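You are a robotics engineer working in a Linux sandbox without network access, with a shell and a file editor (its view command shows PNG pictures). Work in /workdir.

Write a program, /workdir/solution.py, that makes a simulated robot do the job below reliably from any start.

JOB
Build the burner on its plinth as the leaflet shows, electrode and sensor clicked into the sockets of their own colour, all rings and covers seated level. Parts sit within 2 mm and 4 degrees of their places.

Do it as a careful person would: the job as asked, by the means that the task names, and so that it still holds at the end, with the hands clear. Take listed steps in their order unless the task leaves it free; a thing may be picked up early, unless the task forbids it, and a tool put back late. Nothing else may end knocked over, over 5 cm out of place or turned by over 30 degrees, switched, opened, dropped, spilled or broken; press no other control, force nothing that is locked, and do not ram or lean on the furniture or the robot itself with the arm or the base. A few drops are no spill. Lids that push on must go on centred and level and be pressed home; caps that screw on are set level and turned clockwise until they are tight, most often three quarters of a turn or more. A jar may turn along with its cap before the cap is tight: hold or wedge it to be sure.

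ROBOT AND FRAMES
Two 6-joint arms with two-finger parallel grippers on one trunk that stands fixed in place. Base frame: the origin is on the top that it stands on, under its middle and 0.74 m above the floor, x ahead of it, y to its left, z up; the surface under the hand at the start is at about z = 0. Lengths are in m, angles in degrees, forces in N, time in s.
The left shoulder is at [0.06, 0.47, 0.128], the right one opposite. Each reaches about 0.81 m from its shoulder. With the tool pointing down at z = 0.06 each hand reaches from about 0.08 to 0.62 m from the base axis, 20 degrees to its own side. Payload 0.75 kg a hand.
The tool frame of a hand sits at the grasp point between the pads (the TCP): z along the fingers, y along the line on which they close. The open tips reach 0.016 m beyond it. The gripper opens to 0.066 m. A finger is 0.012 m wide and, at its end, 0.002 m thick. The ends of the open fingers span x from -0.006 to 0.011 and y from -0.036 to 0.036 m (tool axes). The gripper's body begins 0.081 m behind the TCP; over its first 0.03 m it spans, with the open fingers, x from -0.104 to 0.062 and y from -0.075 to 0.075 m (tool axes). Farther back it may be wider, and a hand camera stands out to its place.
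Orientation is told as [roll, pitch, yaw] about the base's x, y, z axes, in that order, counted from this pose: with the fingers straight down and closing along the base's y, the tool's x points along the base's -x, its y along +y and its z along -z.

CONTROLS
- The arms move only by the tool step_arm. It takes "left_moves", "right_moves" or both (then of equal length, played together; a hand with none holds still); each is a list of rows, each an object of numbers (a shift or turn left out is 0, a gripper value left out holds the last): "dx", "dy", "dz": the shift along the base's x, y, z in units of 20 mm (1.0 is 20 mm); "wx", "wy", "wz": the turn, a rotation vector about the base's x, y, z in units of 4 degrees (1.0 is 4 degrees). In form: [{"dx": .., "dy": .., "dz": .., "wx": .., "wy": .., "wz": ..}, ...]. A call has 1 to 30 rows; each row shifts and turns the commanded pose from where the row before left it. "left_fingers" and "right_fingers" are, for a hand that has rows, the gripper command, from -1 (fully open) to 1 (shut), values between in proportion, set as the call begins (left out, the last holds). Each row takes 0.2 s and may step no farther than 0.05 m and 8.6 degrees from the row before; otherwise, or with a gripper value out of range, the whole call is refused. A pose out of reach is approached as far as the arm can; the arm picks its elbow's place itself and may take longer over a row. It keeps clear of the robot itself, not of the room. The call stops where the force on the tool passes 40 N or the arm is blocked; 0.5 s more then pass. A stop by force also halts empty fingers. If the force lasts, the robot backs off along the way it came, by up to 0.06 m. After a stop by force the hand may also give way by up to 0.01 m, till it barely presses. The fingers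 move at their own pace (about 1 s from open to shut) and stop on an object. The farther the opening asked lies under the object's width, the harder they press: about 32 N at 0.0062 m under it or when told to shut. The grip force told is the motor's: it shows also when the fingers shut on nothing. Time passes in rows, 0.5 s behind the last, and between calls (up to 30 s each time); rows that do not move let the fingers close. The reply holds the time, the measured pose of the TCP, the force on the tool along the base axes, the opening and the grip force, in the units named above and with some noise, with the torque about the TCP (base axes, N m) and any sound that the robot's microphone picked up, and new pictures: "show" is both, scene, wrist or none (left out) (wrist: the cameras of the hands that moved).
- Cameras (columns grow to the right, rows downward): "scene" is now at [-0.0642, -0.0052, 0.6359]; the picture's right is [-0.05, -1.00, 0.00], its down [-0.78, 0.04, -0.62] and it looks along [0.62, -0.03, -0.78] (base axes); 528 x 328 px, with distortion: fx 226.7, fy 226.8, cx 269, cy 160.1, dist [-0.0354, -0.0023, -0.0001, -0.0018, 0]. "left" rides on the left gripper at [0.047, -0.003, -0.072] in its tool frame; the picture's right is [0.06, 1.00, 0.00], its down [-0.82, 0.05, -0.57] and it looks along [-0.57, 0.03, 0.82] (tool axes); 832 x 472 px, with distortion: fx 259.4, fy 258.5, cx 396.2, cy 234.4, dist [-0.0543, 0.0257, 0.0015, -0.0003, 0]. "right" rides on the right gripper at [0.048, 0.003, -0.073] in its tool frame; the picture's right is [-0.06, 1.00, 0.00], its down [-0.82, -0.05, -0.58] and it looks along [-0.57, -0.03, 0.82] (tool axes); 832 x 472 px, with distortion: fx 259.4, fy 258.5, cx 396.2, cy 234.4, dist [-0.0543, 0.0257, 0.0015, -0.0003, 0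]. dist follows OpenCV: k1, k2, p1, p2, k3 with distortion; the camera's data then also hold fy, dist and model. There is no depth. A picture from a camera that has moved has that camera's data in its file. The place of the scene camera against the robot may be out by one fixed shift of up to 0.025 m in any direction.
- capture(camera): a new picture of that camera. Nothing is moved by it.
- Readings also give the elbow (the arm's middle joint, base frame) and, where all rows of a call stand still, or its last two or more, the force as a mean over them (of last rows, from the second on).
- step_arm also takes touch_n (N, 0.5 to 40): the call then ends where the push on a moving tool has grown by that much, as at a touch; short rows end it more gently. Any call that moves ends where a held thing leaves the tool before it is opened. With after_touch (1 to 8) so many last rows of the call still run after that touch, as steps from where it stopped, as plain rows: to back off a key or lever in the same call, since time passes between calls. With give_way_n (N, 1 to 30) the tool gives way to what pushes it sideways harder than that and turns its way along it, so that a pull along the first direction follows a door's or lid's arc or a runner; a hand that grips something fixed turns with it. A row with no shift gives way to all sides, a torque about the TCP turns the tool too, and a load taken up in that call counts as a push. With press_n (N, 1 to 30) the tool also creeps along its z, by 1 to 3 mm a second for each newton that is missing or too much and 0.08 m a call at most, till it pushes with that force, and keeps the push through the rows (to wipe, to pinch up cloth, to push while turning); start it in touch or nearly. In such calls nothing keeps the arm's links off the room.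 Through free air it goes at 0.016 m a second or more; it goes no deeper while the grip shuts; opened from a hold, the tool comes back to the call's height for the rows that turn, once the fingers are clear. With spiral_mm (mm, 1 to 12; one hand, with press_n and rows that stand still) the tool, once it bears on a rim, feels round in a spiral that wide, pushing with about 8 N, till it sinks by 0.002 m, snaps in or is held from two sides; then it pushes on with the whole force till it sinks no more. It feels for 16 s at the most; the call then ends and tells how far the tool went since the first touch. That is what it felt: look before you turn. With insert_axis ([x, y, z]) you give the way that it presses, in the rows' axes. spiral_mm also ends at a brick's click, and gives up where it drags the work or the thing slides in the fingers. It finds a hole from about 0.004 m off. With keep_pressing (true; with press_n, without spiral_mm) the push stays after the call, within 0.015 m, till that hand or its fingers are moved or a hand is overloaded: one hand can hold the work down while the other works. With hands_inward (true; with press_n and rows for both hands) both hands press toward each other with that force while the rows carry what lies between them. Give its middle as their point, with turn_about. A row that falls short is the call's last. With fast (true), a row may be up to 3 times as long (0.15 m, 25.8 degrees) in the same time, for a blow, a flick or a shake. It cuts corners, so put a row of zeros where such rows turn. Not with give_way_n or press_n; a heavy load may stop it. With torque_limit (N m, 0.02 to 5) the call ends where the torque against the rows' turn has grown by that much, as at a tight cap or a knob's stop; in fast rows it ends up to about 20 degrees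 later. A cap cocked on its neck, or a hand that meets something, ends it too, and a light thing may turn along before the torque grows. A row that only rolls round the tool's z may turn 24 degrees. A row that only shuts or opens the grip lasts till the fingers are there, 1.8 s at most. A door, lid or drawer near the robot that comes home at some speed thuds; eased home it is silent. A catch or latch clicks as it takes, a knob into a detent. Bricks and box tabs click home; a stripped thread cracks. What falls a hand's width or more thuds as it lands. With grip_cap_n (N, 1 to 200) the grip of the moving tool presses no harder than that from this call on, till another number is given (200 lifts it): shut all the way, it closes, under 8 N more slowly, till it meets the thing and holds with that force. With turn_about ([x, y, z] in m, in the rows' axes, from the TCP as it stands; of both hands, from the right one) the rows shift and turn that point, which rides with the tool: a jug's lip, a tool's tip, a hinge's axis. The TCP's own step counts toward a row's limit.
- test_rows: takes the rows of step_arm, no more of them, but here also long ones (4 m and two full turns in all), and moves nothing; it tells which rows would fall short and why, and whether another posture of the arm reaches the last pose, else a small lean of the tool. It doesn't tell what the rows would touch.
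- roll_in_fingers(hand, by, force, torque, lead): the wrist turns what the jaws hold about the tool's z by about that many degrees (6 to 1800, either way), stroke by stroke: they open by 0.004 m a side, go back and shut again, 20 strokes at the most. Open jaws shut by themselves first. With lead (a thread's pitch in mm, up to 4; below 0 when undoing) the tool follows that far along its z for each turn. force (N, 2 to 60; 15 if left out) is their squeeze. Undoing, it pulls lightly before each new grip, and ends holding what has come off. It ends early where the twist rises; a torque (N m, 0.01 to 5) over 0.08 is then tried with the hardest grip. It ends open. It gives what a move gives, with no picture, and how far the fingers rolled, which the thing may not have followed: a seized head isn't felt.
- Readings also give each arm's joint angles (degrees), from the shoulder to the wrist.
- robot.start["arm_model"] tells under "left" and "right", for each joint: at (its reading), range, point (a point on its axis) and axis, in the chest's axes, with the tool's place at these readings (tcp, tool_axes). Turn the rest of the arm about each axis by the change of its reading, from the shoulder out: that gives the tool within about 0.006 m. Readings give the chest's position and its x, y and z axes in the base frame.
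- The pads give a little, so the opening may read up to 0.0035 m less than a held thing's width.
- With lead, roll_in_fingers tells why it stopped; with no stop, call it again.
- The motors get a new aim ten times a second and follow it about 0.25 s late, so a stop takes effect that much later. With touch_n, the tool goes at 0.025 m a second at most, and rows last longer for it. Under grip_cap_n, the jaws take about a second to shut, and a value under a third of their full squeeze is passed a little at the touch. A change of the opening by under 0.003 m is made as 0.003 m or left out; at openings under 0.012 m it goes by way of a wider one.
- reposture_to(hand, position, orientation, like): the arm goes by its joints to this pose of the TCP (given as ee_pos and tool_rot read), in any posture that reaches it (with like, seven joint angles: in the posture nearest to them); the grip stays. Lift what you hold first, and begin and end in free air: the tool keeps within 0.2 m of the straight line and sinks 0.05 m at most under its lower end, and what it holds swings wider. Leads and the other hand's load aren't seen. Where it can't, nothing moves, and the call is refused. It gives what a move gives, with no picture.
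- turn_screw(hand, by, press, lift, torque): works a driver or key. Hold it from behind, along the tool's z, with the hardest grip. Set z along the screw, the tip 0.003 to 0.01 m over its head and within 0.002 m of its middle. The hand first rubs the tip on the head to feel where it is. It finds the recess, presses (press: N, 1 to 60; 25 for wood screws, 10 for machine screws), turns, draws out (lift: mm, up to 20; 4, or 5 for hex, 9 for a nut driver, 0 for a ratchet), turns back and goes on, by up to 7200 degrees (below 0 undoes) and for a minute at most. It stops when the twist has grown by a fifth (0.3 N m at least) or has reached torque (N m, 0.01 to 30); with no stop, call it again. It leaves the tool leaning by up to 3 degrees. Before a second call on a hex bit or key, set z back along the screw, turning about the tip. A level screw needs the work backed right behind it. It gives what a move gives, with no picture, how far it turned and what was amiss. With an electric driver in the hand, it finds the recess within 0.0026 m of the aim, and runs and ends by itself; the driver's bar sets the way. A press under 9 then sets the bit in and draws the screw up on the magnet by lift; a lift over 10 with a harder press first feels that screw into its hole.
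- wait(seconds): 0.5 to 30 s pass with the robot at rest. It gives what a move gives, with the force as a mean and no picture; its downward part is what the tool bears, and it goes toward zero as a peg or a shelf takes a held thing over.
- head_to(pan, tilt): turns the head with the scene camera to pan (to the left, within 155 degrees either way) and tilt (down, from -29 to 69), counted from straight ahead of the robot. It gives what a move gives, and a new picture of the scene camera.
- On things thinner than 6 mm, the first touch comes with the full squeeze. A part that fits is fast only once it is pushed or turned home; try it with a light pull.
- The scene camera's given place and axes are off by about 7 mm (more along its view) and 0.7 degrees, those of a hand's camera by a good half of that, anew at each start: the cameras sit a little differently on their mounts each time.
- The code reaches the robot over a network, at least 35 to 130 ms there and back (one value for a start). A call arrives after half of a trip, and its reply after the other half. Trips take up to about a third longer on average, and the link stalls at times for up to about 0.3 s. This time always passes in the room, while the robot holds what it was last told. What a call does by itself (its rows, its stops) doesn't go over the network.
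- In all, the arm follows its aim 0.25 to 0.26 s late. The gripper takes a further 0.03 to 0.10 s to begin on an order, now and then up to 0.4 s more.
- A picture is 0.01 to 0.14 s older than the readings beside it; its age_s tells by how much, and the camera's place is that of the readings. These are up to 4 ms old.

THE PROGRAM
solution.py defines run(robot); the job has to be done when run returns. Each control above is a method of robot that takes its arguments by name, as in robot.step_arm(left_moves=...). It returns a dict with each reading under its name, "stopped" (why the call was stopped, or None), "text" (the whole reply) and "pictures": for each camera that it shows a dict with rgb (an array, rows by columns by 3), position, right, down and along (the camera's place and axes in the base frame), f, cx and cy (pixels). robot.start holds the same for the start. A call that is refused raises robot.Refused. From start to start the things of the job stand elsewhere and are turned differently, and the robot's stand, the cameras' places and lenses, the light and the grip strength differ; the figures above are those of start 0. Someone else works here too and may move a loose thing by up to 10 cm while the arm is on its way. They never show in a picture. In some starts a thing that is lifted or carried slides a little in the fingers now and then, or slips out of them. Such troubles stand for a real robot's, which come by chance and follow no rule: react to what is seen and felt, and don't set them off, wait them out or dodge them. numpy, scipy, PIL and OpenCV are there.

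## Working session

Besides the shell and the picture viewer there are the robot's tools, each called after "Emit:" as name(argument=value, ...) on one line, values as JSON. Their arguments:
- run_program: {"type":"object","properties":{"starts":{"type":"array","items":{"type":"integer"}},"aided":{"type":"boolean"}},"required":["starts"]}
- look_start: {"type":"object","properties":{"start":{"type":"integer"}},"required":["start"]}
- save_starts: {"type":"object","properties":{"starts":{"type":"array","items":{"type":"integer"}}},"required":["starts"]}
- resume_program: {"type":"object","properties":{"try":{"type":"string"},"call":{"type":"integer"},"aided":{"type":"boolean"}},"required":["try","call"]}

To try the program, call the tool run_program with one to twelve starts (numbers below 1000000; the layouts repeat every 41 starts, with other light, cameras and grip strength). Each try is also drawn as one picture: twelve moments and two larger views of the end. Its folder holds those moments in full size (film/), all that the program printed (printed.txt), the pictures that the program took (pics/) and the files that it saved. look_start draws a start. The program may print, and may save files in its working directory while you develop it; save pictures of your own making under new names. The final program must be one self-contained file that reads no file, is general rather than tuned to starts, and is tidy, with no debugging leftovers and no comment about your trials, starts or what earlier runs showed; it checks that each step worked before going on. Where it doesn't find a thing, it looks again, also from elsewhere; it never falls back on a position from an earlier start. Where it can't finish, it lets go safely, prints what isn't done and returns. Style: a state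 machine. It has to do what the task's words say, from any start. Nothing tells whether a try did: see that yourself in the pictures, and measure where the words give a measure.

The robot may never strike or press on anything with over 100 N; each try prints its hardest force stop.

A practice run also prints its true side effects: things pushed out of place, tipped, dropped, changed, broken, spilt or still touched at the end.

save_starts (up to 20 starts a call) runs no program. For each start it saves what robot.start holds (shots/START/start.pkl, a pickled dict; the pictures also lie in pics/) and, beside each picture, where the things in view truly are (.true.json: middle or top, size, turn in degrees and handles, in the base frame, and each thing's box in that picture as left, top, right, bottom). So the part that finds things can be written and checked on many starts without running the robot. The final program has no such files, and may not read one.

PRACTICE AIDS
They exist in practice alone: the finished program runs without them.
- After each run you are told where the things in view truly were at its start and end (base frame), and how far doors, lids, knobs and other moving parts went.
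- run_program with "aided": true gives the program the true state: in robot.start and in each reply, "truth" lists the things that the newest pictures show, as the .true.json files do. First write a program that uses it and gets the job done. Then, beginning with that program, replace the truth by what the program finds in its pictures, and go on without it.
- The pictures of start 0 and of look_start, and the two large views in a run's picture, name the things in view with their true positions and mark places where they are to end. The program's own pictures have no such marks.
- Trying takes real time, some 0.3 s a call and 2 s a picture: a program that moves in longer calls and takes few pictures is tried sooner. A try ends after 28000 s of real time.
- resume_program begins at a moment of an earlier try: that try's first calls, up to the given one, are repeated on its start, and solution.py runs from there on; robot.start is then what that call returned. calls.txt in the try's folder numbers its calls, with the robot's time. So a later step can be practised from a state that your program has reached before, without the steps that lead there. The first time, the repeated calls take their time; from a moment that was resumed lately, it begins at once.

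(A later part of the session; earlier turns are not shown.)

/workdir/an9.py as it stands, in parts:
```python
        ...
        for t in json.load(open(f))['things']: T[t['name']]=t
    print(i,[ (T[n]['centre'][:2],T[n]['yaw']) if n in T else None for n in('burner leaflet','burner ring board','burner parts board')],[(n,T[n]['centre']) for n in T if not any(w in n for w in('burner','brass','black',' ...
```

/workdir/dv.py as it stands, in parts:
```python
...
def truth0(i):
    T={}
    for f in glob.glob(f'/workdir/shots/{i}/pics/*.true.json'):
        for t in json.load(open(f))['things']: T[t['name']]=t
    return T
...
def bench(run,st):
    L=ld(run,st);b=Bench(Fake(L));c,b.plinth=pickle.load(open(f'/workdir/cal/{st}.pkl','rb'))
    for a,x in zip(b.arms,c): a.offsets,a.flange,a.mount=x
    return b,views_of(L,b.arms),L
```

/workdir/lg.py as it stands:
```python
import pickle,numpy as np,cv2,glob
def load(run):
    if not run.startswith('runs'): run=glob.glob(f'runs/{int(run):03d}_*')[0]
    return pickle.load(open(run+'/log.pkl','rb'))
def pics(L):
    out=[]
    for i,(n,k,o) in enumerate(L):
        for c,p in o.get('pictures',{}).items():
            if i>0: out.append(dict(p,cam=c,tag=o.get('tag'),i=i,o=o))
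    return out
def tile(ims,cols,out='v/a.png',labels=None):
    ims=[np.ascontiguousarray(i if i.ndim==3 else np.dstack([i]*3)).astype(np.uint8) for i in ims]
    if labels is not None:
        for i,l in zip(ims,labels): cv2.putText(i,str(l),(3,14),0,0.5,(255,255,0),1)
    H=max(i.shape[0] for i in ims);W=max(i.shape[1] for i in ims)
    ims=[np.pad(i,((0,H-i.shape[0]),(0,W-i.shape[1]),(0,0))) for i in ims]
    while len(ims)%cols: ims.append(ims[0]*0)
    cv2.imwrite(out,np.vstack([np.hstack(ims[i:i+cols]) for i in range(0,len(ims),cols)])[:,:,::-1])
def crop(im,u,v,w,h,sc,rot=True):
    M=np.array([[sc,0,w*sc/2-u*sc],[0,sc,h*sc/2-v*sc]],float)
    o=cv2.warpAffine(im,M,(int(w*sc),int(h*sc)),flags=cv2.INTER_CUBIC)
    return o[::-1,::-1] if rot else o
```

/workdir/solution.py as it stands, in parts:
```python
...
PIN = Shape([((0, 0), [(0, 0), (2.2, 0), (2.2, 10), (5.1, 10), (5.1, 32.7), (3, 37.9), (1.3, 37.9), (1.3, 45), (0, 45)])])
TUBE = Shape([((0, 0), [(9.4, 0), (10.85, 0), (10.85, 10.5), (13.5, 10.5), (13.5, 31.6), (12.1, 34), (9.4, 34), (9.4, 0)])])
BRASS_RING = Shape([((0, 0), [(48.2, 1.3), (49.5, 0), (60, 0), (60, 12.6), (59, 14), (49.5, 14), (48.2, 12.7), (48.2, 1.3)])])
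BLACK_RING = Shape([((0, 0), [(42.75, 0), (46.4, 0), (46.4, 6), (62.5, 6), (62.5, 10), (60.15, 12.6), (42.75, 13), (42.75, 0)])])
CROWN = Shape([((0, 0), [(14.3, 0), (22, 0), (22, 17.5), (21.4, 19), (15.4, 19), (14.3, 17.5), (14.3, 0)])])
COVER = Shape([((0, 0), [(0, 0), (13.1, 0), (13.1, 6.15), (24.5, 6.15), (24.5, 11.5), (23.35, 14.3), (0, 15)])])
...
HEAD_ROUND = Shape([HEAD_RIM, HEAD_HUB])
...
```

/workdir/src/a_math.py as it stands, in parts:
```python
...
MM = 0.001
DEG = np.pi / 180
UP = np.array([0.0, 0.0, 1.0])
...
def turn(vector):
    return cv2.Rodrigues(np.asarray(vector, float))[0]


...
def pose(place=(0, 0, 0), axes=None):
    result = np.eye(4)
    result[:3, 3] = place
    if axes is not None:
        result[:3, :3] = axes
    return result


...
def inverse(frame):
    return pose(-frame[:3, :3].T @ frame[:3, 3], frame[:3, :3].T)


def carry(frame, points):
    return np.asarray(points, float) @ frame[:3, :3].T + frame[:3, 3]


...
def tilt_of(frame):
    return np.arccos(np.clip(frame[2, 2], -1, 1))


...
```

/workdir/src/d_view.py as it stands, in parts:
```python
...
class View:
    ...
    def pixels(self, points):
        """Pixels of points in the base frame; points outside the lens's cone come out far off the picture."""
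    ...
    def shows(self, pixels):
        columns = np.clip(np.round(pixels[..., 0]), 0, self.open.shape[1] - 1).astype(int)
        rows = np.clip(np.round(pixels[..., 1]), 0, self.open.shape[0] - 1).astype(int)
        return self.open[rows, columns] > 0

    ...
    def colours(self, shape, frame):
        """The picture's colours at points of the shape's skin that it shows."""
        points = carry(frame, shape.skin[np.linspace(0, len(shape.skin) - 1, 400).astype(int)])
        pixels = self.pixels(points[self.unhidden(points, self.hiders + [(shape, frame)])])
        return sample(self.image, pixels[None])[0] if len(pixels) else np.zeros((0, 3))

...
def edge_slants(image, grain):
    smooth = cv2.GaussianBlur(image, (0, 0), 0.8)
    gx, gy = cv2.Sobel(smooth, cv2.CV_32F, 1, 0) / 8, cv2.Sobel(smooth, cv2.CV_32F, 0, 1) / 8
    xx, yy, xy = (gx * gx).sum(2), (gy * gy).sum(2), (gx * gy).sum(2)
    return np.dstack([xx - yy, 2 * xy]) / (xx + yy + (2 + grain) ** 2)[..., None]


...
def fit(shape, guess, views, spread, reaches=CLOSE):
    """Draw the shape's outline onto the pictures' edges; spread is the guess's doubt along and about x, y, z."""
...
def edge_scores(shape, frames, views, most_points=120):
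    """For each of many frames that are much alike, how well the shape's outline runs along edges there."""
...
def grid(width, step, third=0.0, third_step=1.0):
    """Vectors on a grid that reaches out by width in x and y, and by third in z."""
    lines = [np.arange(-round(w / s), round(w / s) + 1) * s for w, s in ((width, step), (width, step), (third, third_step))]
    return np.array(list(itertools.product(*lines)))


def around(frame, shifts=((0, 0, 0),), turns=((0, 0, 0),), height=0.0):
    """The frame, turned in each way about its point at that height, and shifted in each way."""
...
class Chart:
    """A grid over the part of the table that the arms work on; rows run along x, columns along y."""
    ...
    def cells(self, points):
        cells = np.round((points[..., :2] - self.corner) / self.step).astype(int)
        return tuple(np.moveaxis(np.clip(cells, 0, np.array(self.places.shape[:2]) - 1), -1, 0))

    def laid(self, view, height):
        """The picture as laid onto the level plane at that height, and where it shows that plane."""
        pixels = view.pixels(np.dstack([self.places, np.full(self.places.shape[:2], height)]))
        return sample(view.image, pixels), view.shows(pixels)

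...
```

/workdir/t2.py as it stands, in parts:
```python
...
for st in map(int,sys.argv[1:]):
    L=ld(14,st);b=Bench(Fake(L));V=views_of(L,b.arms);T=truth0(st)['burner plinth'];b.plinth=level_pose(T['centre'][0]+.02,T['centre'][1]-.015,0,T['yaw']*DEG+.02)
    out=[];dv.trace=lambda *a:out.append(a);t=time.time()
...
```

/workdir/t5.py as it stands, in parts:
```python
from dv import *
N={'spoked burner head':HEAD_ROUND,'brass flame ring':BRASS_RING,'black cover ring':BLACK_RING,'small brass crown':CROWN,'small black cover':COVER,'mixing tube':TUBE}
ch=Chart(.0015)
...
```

```bash
cd /workdir && cat > t6.py <<'E'
from dv import *
N={'spoked burner head':HEAD_ROUND,'brass flame ring':BRASS_RING,'black cover ring':BLACK_RING,'small brass crown':CROWN,'small black cover':COVER,'mixing tube':TUBE,'spark electrode':PIN,'flame sensor':PIN}
def ways(sh,tilts,floors):
    out=[]
    for tilt in tilts:
        for d in np.arange(0,360,360 if tilt==0 else 45 if tilt<60 else 15)*DEG:
            ax=turn(np.array([np.cos(d),np.sin(d),0])*tilt*DEG);low=-(sh.points@ax.T)[:,2].min()
            out.append((ax,[f+low for f in(floors if tilt in(0,90) else floors[:1])]))
    return out
def examine(sh,xy,views,tilts,floors):
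    C=[]
    for ax,zs in ways(sh,tilts,floors):
        F=np.concatenate([around(pose(np.r_[xy-ax[:2,2]*sh.height/2,z],ax),grid(6*MM,1.5*MM)) for z in zs]);s=edge_scores(sh,F,views,80);C.append((s.max(),F[s.argmax()]))
    C.sort(key=lambda c:-c[0])
    return max((fit(sh,f,views,[.003]*3+[5*DEG]*3) for _,f in C[:3]),key=lambda s:s.match)
ims=[]
for st in map(int,sys.argv[1:]):
    b,V,L=bench(14,st);S=[v for v in V if abs(v.frame[1,3])>.22];T=truth0(st)
    for n,sh in N.items():
        if n not in T: continue
        c=np.array(T[n]['centre']);arm=b.arms[0 if c[1]>-.02 else 1];p=arm.pivots[0];c=p+turn(UP*-arm.offsets[0]*0)@(c-p)
        vs=[v for v in S if v.arm is arm and v.shows(v.pixels(c))];t=time.time()
        tilts={HEAD_ROUND:(0,8),BRASS_RING:(0,10),BLACK_RING:(0,10),CROWN:(0,12,22,32),COVER:(0,12,22,32),TUBE:(0,90),PIN:(0,)}[sh]
        best=max((examine(sh,c[:2]+d,vs,tilts,(0,.012) if sh is not PIN else(.013,)) for d in [np.zeros(2),b.plinth[:2,3]-T['burner plinth']['centre'][:2]]),key=lambda s:s.match)
        m=carry(best.frame,UP*sh.height/2);col=[np.median(v.colours(sh,best.frame),0) for v in vs];bg=[np.median(v.image[v.open>0],0) for v in vs]
        col=np.median(col,0);bg=np.median(bg,0)
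        print(n[-12:].ljust(12),st,len(vs),'match %.2f'%best.match,best.count,np.round((m-c)/MM),'tilt',T[n]['tilt'],round(tilt_of(best.frame)/DEG),np.round(col),'light %.2f warm %.2f green %.2f'%(col.mean()/bg.mean(),(col[0]-col[2])/(col[0]+col[2]),(col[1]-col[2])/(col[0]-col[2]+1)),round(time.time()-t,1))
E
export OMP_NUM_THREADS=1;python3 t6.py 0 6 14 16 > o1.txt & python3 t6.py 17 18 20 23 34 > o2.txt; wait; cat o1.txt o2.txt | sort
```

```text
 black cover 0 2 match 0.58 182 [1. 6. 0.] tilt 0 6 [48. 46. 36.] light 0.38 warm 0.14 green 0.79 0.2
 black cover 14 1 match 0.67 116 [ 2. -3. -1.] tilt 0 2 [61. 57. 44.] light 0.43 warm 0.16 green 0.73 0.1
 black cover 16 1 match 0.51 120 [ 4. -0. -1.] tilt 0 2 [46. 44. 37.] light 0.40 warm 0.10 green 0.68 0.1
 black cover 17 1 match 0.67 115 [11. -1. -0.] tilt 11 9 [80. 69. 52.] light 0.53 warm 0.21 green 0.59 0.1
 black cover 18 1 match 0.52 116 [-2.  1. -3.] tilt 30 24 [40. 36. 24.] light 0.33 warm 0.26 green 0.67 0.1
 black cover 20 1 match 0.64 115 [-3.  2. -1.] tilt 0 11 [87. 68. 48.] light 0.55 warm 0.29 green 0.49 0.1
 black cover 23 2 match 0.45 235 [-4.  0. -3.] tilt 0 11 [72. 67. 56.] light 0.46 warm 0.12 green 0.68 0.2
 black cover 34 1 match 0.69 116 [ 3. -1.  2.] tilt 0 8 [74. 58. 44.] light 0.55 warm 0.26 green 0.45 0.1
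 black cover 6 1 match 0.64 118 [ 8.  1. -2.] tilt 13 9 [79. 68. 52.] light 0.51 warm 0.21 green 0.56 0.1
 brass crown 0 2 match 0.54 396 [5. 7. 0.] tilt 0 1 [137.  82.  23.] light 0.69 warm 0.71 green 0.51 0.2
 brass crown 14 1 match 0.58 197 [ 1. -4. -2.] tilt 0 0 [105.  69.  27.] light 0.53 warm 0.59 green 0.53 0.1
 brass crown 16 3 match 0.50 609 [ 5.  0. -1.] tilt 0 2 [77. 63. 32.] light 0.50 warm 0.41 green 0.68 0.3
 brass crown 17 1 match 0.64 201 [11. -1.  0.] tilt 30 29 [114.  72.  29.] light 0.57 warm 0.59 green 0.50 0.1
 brass crown 18 2 match 0.47 335 [-1. -4. -2.] tilt 20 19 [105.  65.  19.] light 0.64 warm 0.70 green 0.53 0.2
 brass crown 20 2 match 0.59 339 [-4.  1.  1.] tilt 0 1 [114.  89.  46.] light 0.67 warm 0.42 green 0.62 0.2
 brass crown 23 1 match 0.61 199 [-2. -3. -2.] tilt 0 1 [72. 67. 34.] light 0.42 warm 0.36 green 0.83 0.1
 brass crown 34 2 match 0.58 378 [6. 4. 1.] tilt 0 1 [111.  67.  18.] light 0.60 warm 0.72 green 0.52 0.2
 brass crown 6 2 match 0.43 317 [ 3. -6.  1.] tilt 18 19 [115.  71.  19.] light 0.56 warm 0.72 green 0.53 0.2
 burner head 0 3 match 0.36 1826 [-5. 10. -1.] tilt 0 4 [134. 108.  81.] light 0.84 warm 0.25 green 0.50 0.5
 burner head 14 2 match 0.60 955 [ 3. -2.  1.] tilt 0 0 [149. 137. 123.] light 1.10 warm 0.09 green 0.51 0.3
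 burner head 16 2 match 0.48 1196 [1. 1. 2.] tilt 0 0 [126. 112.  93.] light 0.97 warm 0.15 green 0.56 0.3
 burner head 17 1 match 0.65 608 [10. -0.  1.] tilt 0 0 [157. 144. 123.] light 1.15 warm 0.12 green 0.58 0.2
 burner head 18 3 match 0.46 1707 [ 3. -2.  0.] tilt 0 0 [102.  90.  72.] light 0.83 warm 0.17 green 0.56 0.5
 burner head 20 2 match 0.48 1197 [-4.  0.  1.] tilt 0 1 [142. 132. 108.] light 0.81 warm 0.14 green 0.68 0.3
 burner head 23 2 match 0.63 996 [-5.  2.  0.] tilt 0 0 [178. 175. 161.] light 1.03 warm 0.05 green 0.79 0.3
 burner head 34 3 match 0.57 1589 [-4.  3.  0.] tilt 0 0 [103.  88.  73.] light 0.78 warm 0.17 green 0.50 0.5
 burner head 6 2 match 0.47 990 [ 9. -2.  0.] tilt 0 0 [124. 113.  97.] light 0.95 warm 0.12 green 0.56 0.3
flame sensor 0 3 match 0.52 335 [4. 7. 0.] tilt 0 1 [132.  86.  39.] light 0.73 warm 0.54 green 0.50 0.1
flame sensor 14 2 match 0.43 226 [ 1. -2. -1.] tilt 0 6 [109.  68.  32.] light 0.57 warm 0.54 green 0.46 0.0
flame sensor 16 3 match 0.44 335 [5. 0. 0.] tilt 0 3 [125.  76.  38.] light 0.70 warm 0.53 green 0.44 0.1
flame sensor 17 3 match 0.46 336 [13. -1. -5.] tilt 0 2 [134.  78.  36.] light 0.67 warm 0.58 green 0.42 0.1
flame sensor 18 3 match 0.50 332 [-2. -2. -0.] tilt 0 4 [113.  71.  30.] light 0.72 warm 0.58 green 0.49 0.1
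flame sensor 20 3 match 0.41 326 [-3.  1. -1.] tilt 0 4 [143.  84.  37.] light 0.72 warm 0.59 green 0.44 0.1
flame sensor 23 2 match 0.39 225 [-3. -2.  1.] tilt 0 5 [119.  75.  33.] light 0.54 warm 0.56 green 0.48 0.0
flame sensor 34 3 match 0.54 333 [5. 2. 0.] tilt 0 3 [131.  73.  31.] light 0.73 warm 0.61 green 0.42 0.1
flame sensor 6 3 match 0.41 335 [ 4. -6. -0.] tilt 0 7 [127.  77.  36.] light 0.63 warm 0.56 green 0.44 0.1
k cover ring 0 3 match 0.63 1037 [ 2.  8. -0.] tilt 0 1 [45. 41. 32.] light 0.34 warm 0.16 green 0.65 0.4
k cover ring 14 3 match 0.59 990 [ 2. -3. -2.] tilt 0 1 [45. 39. 31.] light 0.31 warm 0.18 green 0.53 0.3
k cover ring 16 2 match 0.46 544 [ 6. -0. -2.] tilt 9 9 [42. 35. 28.] light 0.31 warm 0.21 green 0.48 0.2
k cover ring 17 3 match 0.52 1018 [11.  2. -1.] tilt 0 1 [44. 40. 32.] light 0.31 warm 0.16 green 0.57 0.3
k cover ring 18 3 match 0.60 930 [-0. -2. -3.] tilt 0 1 [35. 31. 24.] light 0.30 warm 0.19 green 0.62 0.3
k cover ring 20 3 match 0.58 1004 [-3.  1. -0.] tilt 0 0 [49. 43. 33.] light 0.34 warm 0.20 green 0.61 0.3
k cover ring 23 3 match 0.40 1037 [-3. -1. -2.] tilt 0 1 [52. 48. 40.] light 0.33 warm 0.12 green 0.66 0.4
k cover ring 34 3 match 0.62 983 [ 4.  2. -1.] tilt 0 0 [45. 40. 32.] light 0.36 warm 0.17 green 0.60 0.3
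k cover ring 6 3 match 0.51 896 [ 7. -4. -0.] tilt 0 1 [48. 41. 33.] light 0.32 warm 0.19 green 0.54 0.3
mixing tube  0 1 match 0.66 138 [-3.  0. -1.] tilt 0 1 [182. 122.  61.] light 0.86 warm 0.50 green 0.50 0.1
mixing tube  14 1 match 0.50 148 [ 2. -2. -2.] tilt 0 3 [135.  96.  58.] light 0.77 warm 0.40 green 0.49 0.1
mixing tube  16 1 match 0.41 143 [ 3. -1. -1.] tilt 0 2 [96. 85. 55.] light 0.71 warm 0.27 green 0.72 0.1
mixing tube  17 1 match 0.62 146 [10. -1. -2.] tilt 0 1 [150. 108.  60.] light 0.89 warm 0.43 green 0.53 0.1
mixing tube  18 1 match 0.50 144 [-8. -9. -5.] tilt 0 96 [89. 93. 68.] light 0.77 warm 0.14 green 1.13 0.1
mixing tube  20 1 match 0.40 161 [-6.  7. 11.] tilt 90 92 [163. 126.  84.] light 0.77 warm 0.32 green 0.53 0.1
mixing tube  23 1 match 0.51 139 [-5.  0. -3.] tilt 0 9 [167. 127.  70.] light 0.84 warm 0.41 green 0.58 0.1
mixing tube  34 1 match 0.69 140 [-2. -2. -3.] tilt 0 1 [143.  99.  53.] light 0.85 warm 0.46 green 0.50 0.1
mixing tube  6 1 match 0.48 141 [  3.  -2. -16.] tilt 0 97 [ 95. 103.  74.] light 0.70 warm 0.12 green 1.29 0.2
rk electrode 0 3 match 0.40 343 [6. 6. 0.] tilt 0 4 [167. 140. 103.] light 1.17 warm 0.23 green 0.57 0.1
rk electrode 14 1 match 0.49 114 [ 2. -4. -1.] tilt 0 7 [131. 103.  76.] light 0.80 warm 0.27 green 0.49 0.0
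rk electrode 16 3 match 0.40 334 [4. 1. 3.] tilt 0 4 [142. 116.  90.] light 1.01 warm 0.23 green 0.49 0.1
rk electrode 17 3 match 0.44 340 [15. -1. -4.] tilt 0 3 [169. 141. 108.] light 1.13 warm 0.22 green 0.53 0.1
rk electrode 18 3 match 0.48 336 [-3. -2.  1.] tilt 0 5 [143. 117.  87.] light 1.16 warm 0.24 green 0.53 0.1
rk electrode 20 3 match 0.42 335 [-3.  0.  0.] tilt 0 5 [171. 136.  95.] light 1.10 warm 0.29 green 0.53 0.1
rk electrode 23 1 match 0.51 113 [-2. -3.  0.] tilt 0 1 [135. 115.  82.] light 0.77 warm 0.24 green 0.61 0.0
rk electrode 34 3 match 0.49 339 [ 6.  3. -1.] tilt 0 4 [158. 129.  94.] light 1.18 warm 0.25 green 0.54 0.1
s flame ring 0 2 match 0.40 898 [-7.  6.  3.] tilt 0 1 [165. 119.  52.] light 0.83 warm 0.52 green 0.59 0.2
s flame ring 14 2 match 0.47 893 [ 4. -2. -1.] tilt 10 10 [131.  89.  36.] light 0.69 warm 0.57 green 0.56 0.2
s flame ring 16 2 match 0.46 670 [-0. -0.  1.] tilt 12 12 [123.  80.  29.] light 0.68 warm 0.61 green 0.53 0.2
s flame ring 17 2 match 0.51 899 [10.  0.  1.] tilt 0 1 [140. 104.  47.] light 0.80 warm 0.50 green 0.61 0.2
s flame ring 18 2 match 0.47 797 [ 4. -1.  1.] tilt 11 12 [114.  72.  26.] light 0.66 warm 0.63 green 0.52 0.2
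s flame ring 20 1 match 0.51 404 [-5.  1. -1.] tilt 9 9 [165. 110.  41.] light 0.74 warm 0.60 green 0.55 0.1
s flame ring 23 2 match 0.54 893 [-6.  1.  1.] tilt 0 1 [160. 123.  63.] light 0.70 warm 0.43 green 0.61 0.2
s flame ring 34 3 match 0.51 957 [-7.  3.  1.] tilt 11 12 [117.  75.  26.] light 0.64 warm 0.64 green 0.54 0.3
s flame ring 6 2 match 0.34 892 [11. -4.  3.] tilt 10 7 [128.  84.  31.] light 0.67 warm 0.61 green 0.54 0.2
```

```bash
cd /workdir && cat > t7.py <<'E'
from dv import *
ch=Chart(.0015);ims=[]
for st in map(int,sys.argv[1:]):
    b,V,L=bench(14,st);S=[v for v in V if abs(v.frame[1,3])>.22];T=truth0(st)
    tot=0;cov=0
    for v in S:
        im,sh=ch.laid(v,.025);sh=cv2.erode(np.uint8(sh),np.ones((5,5)));sl=edge_slants(im,v.grain+2)*sh[...,None]
        w=sh/(np.linalg.norm(ch.places-v.frame[:2,3],axis=2)**2+.1**2)**2;g=lambda a:cv2.GaussianBlur(a,(0,0),6)
        tot=tot+w*(g(np.linalg.norm(sl,axis=2))-np.linalg.norm(g(sl),axis=2));cov=cov+w
    sal=tot/(cov+1e-9);pk=np.argwhere((sal==cv2.dilate(sal,np.ones((17,17))))&(sal>.05));P=ch.places[tuple(pk.T)];sc=sal[tuple(pk.T)]
    ok=np.ones(len(P),bool)
    for n,r in(('spoked burner head',.075),('brass flame ring',.072),('black cover ring',.072)): ok&=np.linalg.norm(P-T[n]['centre'][:2],axis=1)>r
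    ok&=np.abs(carry(inverse(b.plinth),np.c_[P,0*sc])[:,:2]).max(1)>.11;ok&=(P[:,0]<.52)&(P[:,0]>.11)
    P,sc=P[ok],sc[ok];o=np.argsort(-sc);P,sc=P[o],sc[o];off=b.plinth[:2,3]-T['burner plinth']['centre'][:2]
    r=[]
    for n in('small brass crown','small black cover','mixing tube','spark electrode','flame sensor'):
        if n in T: d=np.linalg.norm(P-T[n]['centre'][:2]-off/2,axis=1);r.append((n[-6:],int(d.argmin()),round(d.min()/MM),round(float(sc[d.argmin()]),2)))
    print(st,len(P),r)
    im=np.dstack([sal*600]*3).clip(0,255).astype(np.uint8)
    for p in P: cv2.circle(im,tuple(int(x) for x in ch.cells(p)[::-1]),3,(255,0,0),-1)
    ims.append(im[::-1,::-1])
tile(ims[:4],2)
E
python3 t7.py 6 17 18 20 16 14 0 23 34
```

```text
6 91 [(' crown', 5, 8, 0.63), (' cover', 2, 8, 0.66), ('g tube', 4, 22, 0.64), ('sensor', 3, 9, 0.66)]
17 90 [(' crown', 9, 22, 0.62), (' cover', 0, 11, 0.83), ('g tube', 5, 5, 0.66), ('ctrode', 13, 22, 0.51), ('sensor', 3, 1, 0.69)]
18 73 [(' crown', 4, 9, 0.63), (' cover', 9, 20, 0.55), ('g tube', 0, 11, 0.7), ('ctrode', 15, 14, 0.46), ('sensor', 3, 9, 0.65)]
20 92 [(' crown', 7, 8, 0.61), (' cover', 0, 8, 0.84), ('g tube', 24, 20, 0.38), ('ctrode', 16, 14, 0.5), ('sensor', 3, 10, 0.68)]
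16 65 [(' crown', 8, 7, 0.54), (' cover', 0, 8, 0.8), ('g tube', 2, 8, 0.71), ('ctrode', 15, 18, 0.44), ('sensor', 3, 2, 0.65)]
14 89 [(' crown', 6, 9, 0.62), (' cover', 10, 16, 0.59), ('g tube', 0, 5, 0.74), ('ctrode', 15, 12, 0.42), ('sensor', 1, 9, 0.69)]
0 93 [(' crown', 7, 11, 0.62), (' cover', 8, 13, 0.62), ('g tube', 4, 3, 0.65), ('ctrode', 14, 19, 0.5), ('sensor', 0, 4, 0.69)]
23 106 [(' crown', 6, 8, 0.6), (' cover', 0, 8, 0.67), ('g tube', 1, 11, 0.65), ('ctrode', 28, 11, 0.37), ('sensor', 2, 9, 0.62)]
34 88 [(' crown', 12, 7, 0.45), (' cover', 2, 9, 0.65), ('g tube', 1, 4, 0.67), ('ctrode', 10, 19, 0.46), ('sensor', 4, 3, 0.61)]
```

```bash
cd /workdir && ls && wc -l src/*.py && cat src/a_math.py src/b_shape.py src/c_parts.py
```

```text
an1.py
an2.py
an3.py
an4.py
an5.py
an6.py
an7.py
an8.py
an9.py
armx.py
ba.py
base.py
build.py
c_parts_old.py
cal
cal35.pkl
dv.py
ex1.py
ex2.py
ex3.py
ex4.py
ex5.py
ex6.py
ex7.py
ex8.py
ex9.py
fing.pkl
g_c.py
g_f.py
g_f2.py
g_p.py
g_pl.py
g_pl2.py
geo.py
harness.py
kin.py
lg.py
mont.py
o1.txt
o2.txt
pics
pl.pkl
pl2.pkl
plot.py
runs
shots
solution.py
src
start0
survey.py
t1.py
t2.py
t3.py
t4.py
t5.py
t6.py
t7.py
tile.py
v
   86 src/a_math.py
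   80 src/b_shape.py
   43 src/c_parts.py
  231 src/d_view.py
  210 src/e_arm.py
  141 src/f_bench.py
  791 total
import functools
import itertools

import cv2
import numpy as np
from scipy.optimize import least_squares
from scipy.spatial.transform import Rotation

MM = 0.001
DEG = np.pi / 180
UP = np.array([0.0, 0.0, 1.0])
FINGERS_DOWN = np.diag([-1.0, 1.0, -1.0])


# ---------------------------------------------------------------- rigid motions

def turn(vector):
    return cv2.Rodrigues(np.asarray(vector, float))[0]


def turn_vector(matrix):
    return Rotation.from_matrix(matrix).as_rotvec()


def pose(place=(0, 0, 0), axes=None):
    result = np.eye(4)
    result[:3, 3] = place
    if axes is not None:
        result[:3, :3] = axes
    return result


def level_pose(x, y, z, yaw=0.0):
    return pose((x, y, z), turn(UP * yaw))


def hand_pose(place, yaw, pitch=0.0):
    return pose(place, turn(UP * yaw) @ turn([0, pitch, 0]) @ FINGERS_DOWN)


def inverse(frame):
    return pose(-frame[:3, :3].T @ frame[:3, 3], frame[:3, :3].T)


def carry(frame, points):
    return np.asarray(points, float) @ frame[:3, :3].T + frame[:3, 3]


def nudged(frame, step):
    """The frame shifted by step[:3] and turned about its origin by step[3:], both in the outer axes."""
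    return pose(frame[:3, 3] + step[:3], turn(step[3:]) @ frame[:3, :3])


def shifted(frame, shift):
    return pose(frame[:3, 3] + shift, frame[:3, :3])


def gap(goal, frame):
    """The step for which nudged(frame, step) is the goal; also for stacks of frames."""
    turned = turn_vector(goal[..., :3, :3] @ np.swapaxes(frame[..., :3, :3], -1, -2))
    return np.concatenate([goal[..., :3, 3] - frame[..., :3, 3], turned], -1)


def cross_matrix(v):
    return np.array([[0, -v[2], v[1]], [v[2], 0, -v[0]], [-v[1], v[0], 0.0]])


def wrap(angle):
    return (angle + np.pi) % (2 * np.pi) - np.pi


def yaw_of(frame):
    return np.arctan2(frame[1, 0], frame[0, 0])


def tilt_of(frame):
    return np.arccos(np.clip(frame[2, 2], -1, 1))


def unit(v):
    return v / (np.linalg.norm(v, axis=-1, keepdims=True) + 1e-12)


def squared_up(columns):
    return Rotation.from_matrix(np.array(columns, float).T).as_matrix()


# ---------------------------------------------------------------- shapes

class Shape:
    """Turned bodies and straight edges, given in mm in a thing's own frame (z up from its foot).

    A body is ((x, y), corners): the place of its axis and the (radius, height) corners of its section.
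    """

    def __init__(self, bodies=(), lines=()):
        points, tangents, faces = [], [], []
        for axis, corners in bodies:
            for (radius, height), following in zip(corners, corners[1:]):
                faces.append((*axis, radius, height, *following))
            for radius, height in set(corners):
                if radius > 0:
                    angle = np.linspace(0, 2 * np.pi, 14 + int(1.4 * radius), endpoint=False)
                    outward = np.c_[np.cos(angle), np.sin(angle), 0 * angle]
                    points.append(outward * radius + (*axis, height))
                    tangents.append(np.cross(UP, outward))
        for start, end in np.array(lines, float):
            count = max(6, int(np.linalg.norm(end - start) / 4))
            points.append(start + np.outer((np.arange(count) + 0.5) / count, end - start))
            tangents.append(np.tile(unit(end - start), (count, 1)))
        self.points = np.vstack(points) * MM
        self.tangents = np.vstack(tangents)
        self.faces = np.array(faces, float).reshape(-1, 6) * MM
        self.height = self.points[:, 2].max()
        self.radius = np.hypot(*self.points[:, :2].T).max()

    def skin(self):
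        """Points about a millimetre apart all over the turned faces."""
        found = []
        for x, y, r0, z0, r1, z1 in self.faces:
            for share in np.linspace(0, 1, 3 + int(np.hypot(r1 - r0, z1 - z0) / MM))[1:-1]:
                radius, height = r0 + share * (r1 - r0), z0 + share * (z1 - z0)
                angle = np.linspace(0, 2 * np.pi, 4 + int(6 * radius / MM), endpoint=False)
                found.append(np.c_[x + radius * np.cos(angle), y + radius * np.sin(angle), height + 0 * angle])
        return np.vstack(found)

    def flanks(self, eye):
        """Points along the contours of the outer walls, as seen from the eye."""
        found = [np.zeros((0, 3))]
        for x, y, radius, low, upper_radius, high in self.faces:
            distance = np.hypot(eye[0] - x, eye[1] - y)
            if radius == upper_radius and high - low > 4 * MM and distance > 1.2 * radius:
                heights = np.arange(low + MM, high - MM / 2, 1.5 * MM)
                for side in (-1, 1):
                    angle = np.arctan2(eye[1] - y, eye[0] - x) + side * np.arccos(radius / distance)
                    found.append(np.outer(heights, UP) + (x + radius * np.cos(angle), y + radius * np.sin(angle), 0))
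        return np.vstack(found)

    def hides(self, points, eye):
        """Which of the points lie behind one of the faces, as seen from the eye."""
        way = unit(eye - points)
        x, y, r0, z0, r1, z1 = self.faces.T
        px, py, pz = points[:, :1] - x, points[:, 1:2] - y, points[:, 2:] - z0
        wx, wy, wz = way[:, :1], way[:, 1:2], way[:, 2:] + 1e-9
        rise = np.where(z1 == z0, 1e-6, z1 - z0)
        slope = (r1 - r0) / rise
        radius, growth = r0 + slope * pz, slope * wz
        a = wx * wx + wy * wy - growth * growth
        b = px * wx + py * wy - radius * growth
        square = b * b - a * (px * px + py * py - radius * radius)
        hidden = np.zeros(len(points), bool)
        for sign in (-1, 1):
            distance = (sign * np.sqrt(np.abs(square)) - b) / a
            share = (pz + distance * wz) / rise
            hidden |= ((square > 0) & (distance > 0.5 * MM) & (share >= 0) & (share <= 1)).any(1)
        return hidden

    def outline(self, eye):
        """The edge points that can be seen from the eye, with their tangents."""
        flanks = self.flanks(eye)
        points = np.vstack([self.points, flanks])
        tangents = np.vstack([self.tangents, np.tile(UP, (len(flanks), 1))])
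        shown = ~self.hides(points, eye)
        return points[shown], tangents[shown]



# ---------------------------------------------------------------- the burner and the fingers

SOCKETS = ((-32.55, 0), (0, 32.55))
CORNERS = ((1, 1), (-1, 1), (-1, -1), (1, -1))

PLINTH_RINGS = [((0, 0), [(58.8, 31), (58.8, 45), (51.5, 45), (50.1, 43.45), (50.1, 32)]),
                ((0, 0), [(17.8, 32), (17.8, 45), (12.35, 45), (11.2, 43.6), (11.2, 32)])]
PLINTH_SOCKETS = [(socket, [(7.45, 32), (7.45, 42.45), (2.75, 42.45), (0, 42.3)]) for socket in SOCKETS]
PLINTH_SIDES = [((92 * a, 92 * b, 30.8), (92 * -b, 92 * a, 30.8)) for a, b in CORNERS]
PLINTH = Shape(PLINTH_RINGS + PLINTH_SOCKETS, PLINTH_SIDES)
PLINTH_PLAIN = Shape(PLINTH_RINGS, PLINTH_SIDES)
PLINTH_AFAR = Shape(PLINTH_RINGS, PLINTH_SIDES + [((100 * a, 100 * b, 27), (100 * -b, 100 * a, 27)) for a, b in CORNERS])
PLINTH_KEYS = Shape(PLINTH_SOCKETS)

PIN = Shape([((0, 0), [(0, 0), (2.2, 0), (2.2, 10), (5.1, 10), (5.1, 32.7), (3, 37.9), (1.3, 37.9), (1.3, 45), (0, 45)])])
TUBE = Shape([((0, 0), [(9.4, 0), (10.85, 0), (10.85, 10.5), (13.5, 10.5), (13.5, 31.6), (12.1, 34), (9.4, 34), (9.4, 0)])])
BRASS_RING = Shape([((0, 0), [(48.2, 1.3), (49.5, 0), (60, 0), (60, 12.6), (59, 14), (49.5, 14), (48.2, 12.7), (48.2, 1.3)])])
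BLACK_RING = Shape([((0, 0), [(42.75, 0), (46.4, 0), (46.4, 6), (62.5, 6), (62.5, 10), (60.15, 12.6), (42.75, 13), (42.75, 0)])])
CROWN = Shape([((0, 0), [(14.3, 0), (22, 0), (22, 17.5), (21.4, 19), (15.4, 19), (14.3, 17.5), (14.3, 0)])])
COVER = Shape([((0, 0), [(0, 0), (13.1, 0), (13.1, 6.15), (24.5, 6.15), (24.5, 11.5), (23.35, 14.3), (0, 15)])])

HEAD_RIM = ((0, 0), [(43.3, 0), (50, 0), (50, 6), (60, 6), (60, 16), (47, 16), (47, 20.9), (45.9, 22), (43.3, 22), (43.3, 0)])
HEAD_HUB = ((0, 0), [(14.2, 7), (20.6, 7), (20.6, 16.2), (15.25, 16.2), (14.2, 14.5), (14.2, 7)])
HEAD_EYELETS = [(socket, [(5.6, 8.9), (11.6, 8.9), (11.6, 14.9), (7.1, 14.9), (5.6, 13.25), (5.6, 8.9)]) for socket in SOCKETS]
HEAD_SPOKES = [[turn(UP * angle * DEG) @ (radius, side, 14.5) for radius in (22, 41)]
               for angle in (15, 135, 255, 315) for side in (-2.7, 2.7)]
HEAD = Shape([HEAD_RIM, HEAD_HUB] + HEAD_EYELETS, HEAD_SPOKES)
HEAD_ROUND = Shape([HEAD_RIM, HEAD_HUB])
HEAD_KEYS = Shape(HEAD_EYELETS, HEAD_SPOKES)

FINGER = np.array([(15.8, 17.6, -20.0), (8.6, 2.1, 16.0), (8.6, 0.2, 16.0), (-1.3, 0.2, 16.0), (-23.4, 6.3, -45.2)])
WIDEST = 0.066


def finger_corners(opening):
    """For both fingers the corners (mm, tool frame) of the contour that the hand's camera sees."""
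    return [(FINGER + (0, opening / MM / 2, 0)) * (1, side, 1) for side in (1, -1)]


def finger_shape(opening):
    return Shape(lines=[(corners[i], corners[i + 1]) for corners in finger_corners(opening) for i in (0, 2, 3)])
```

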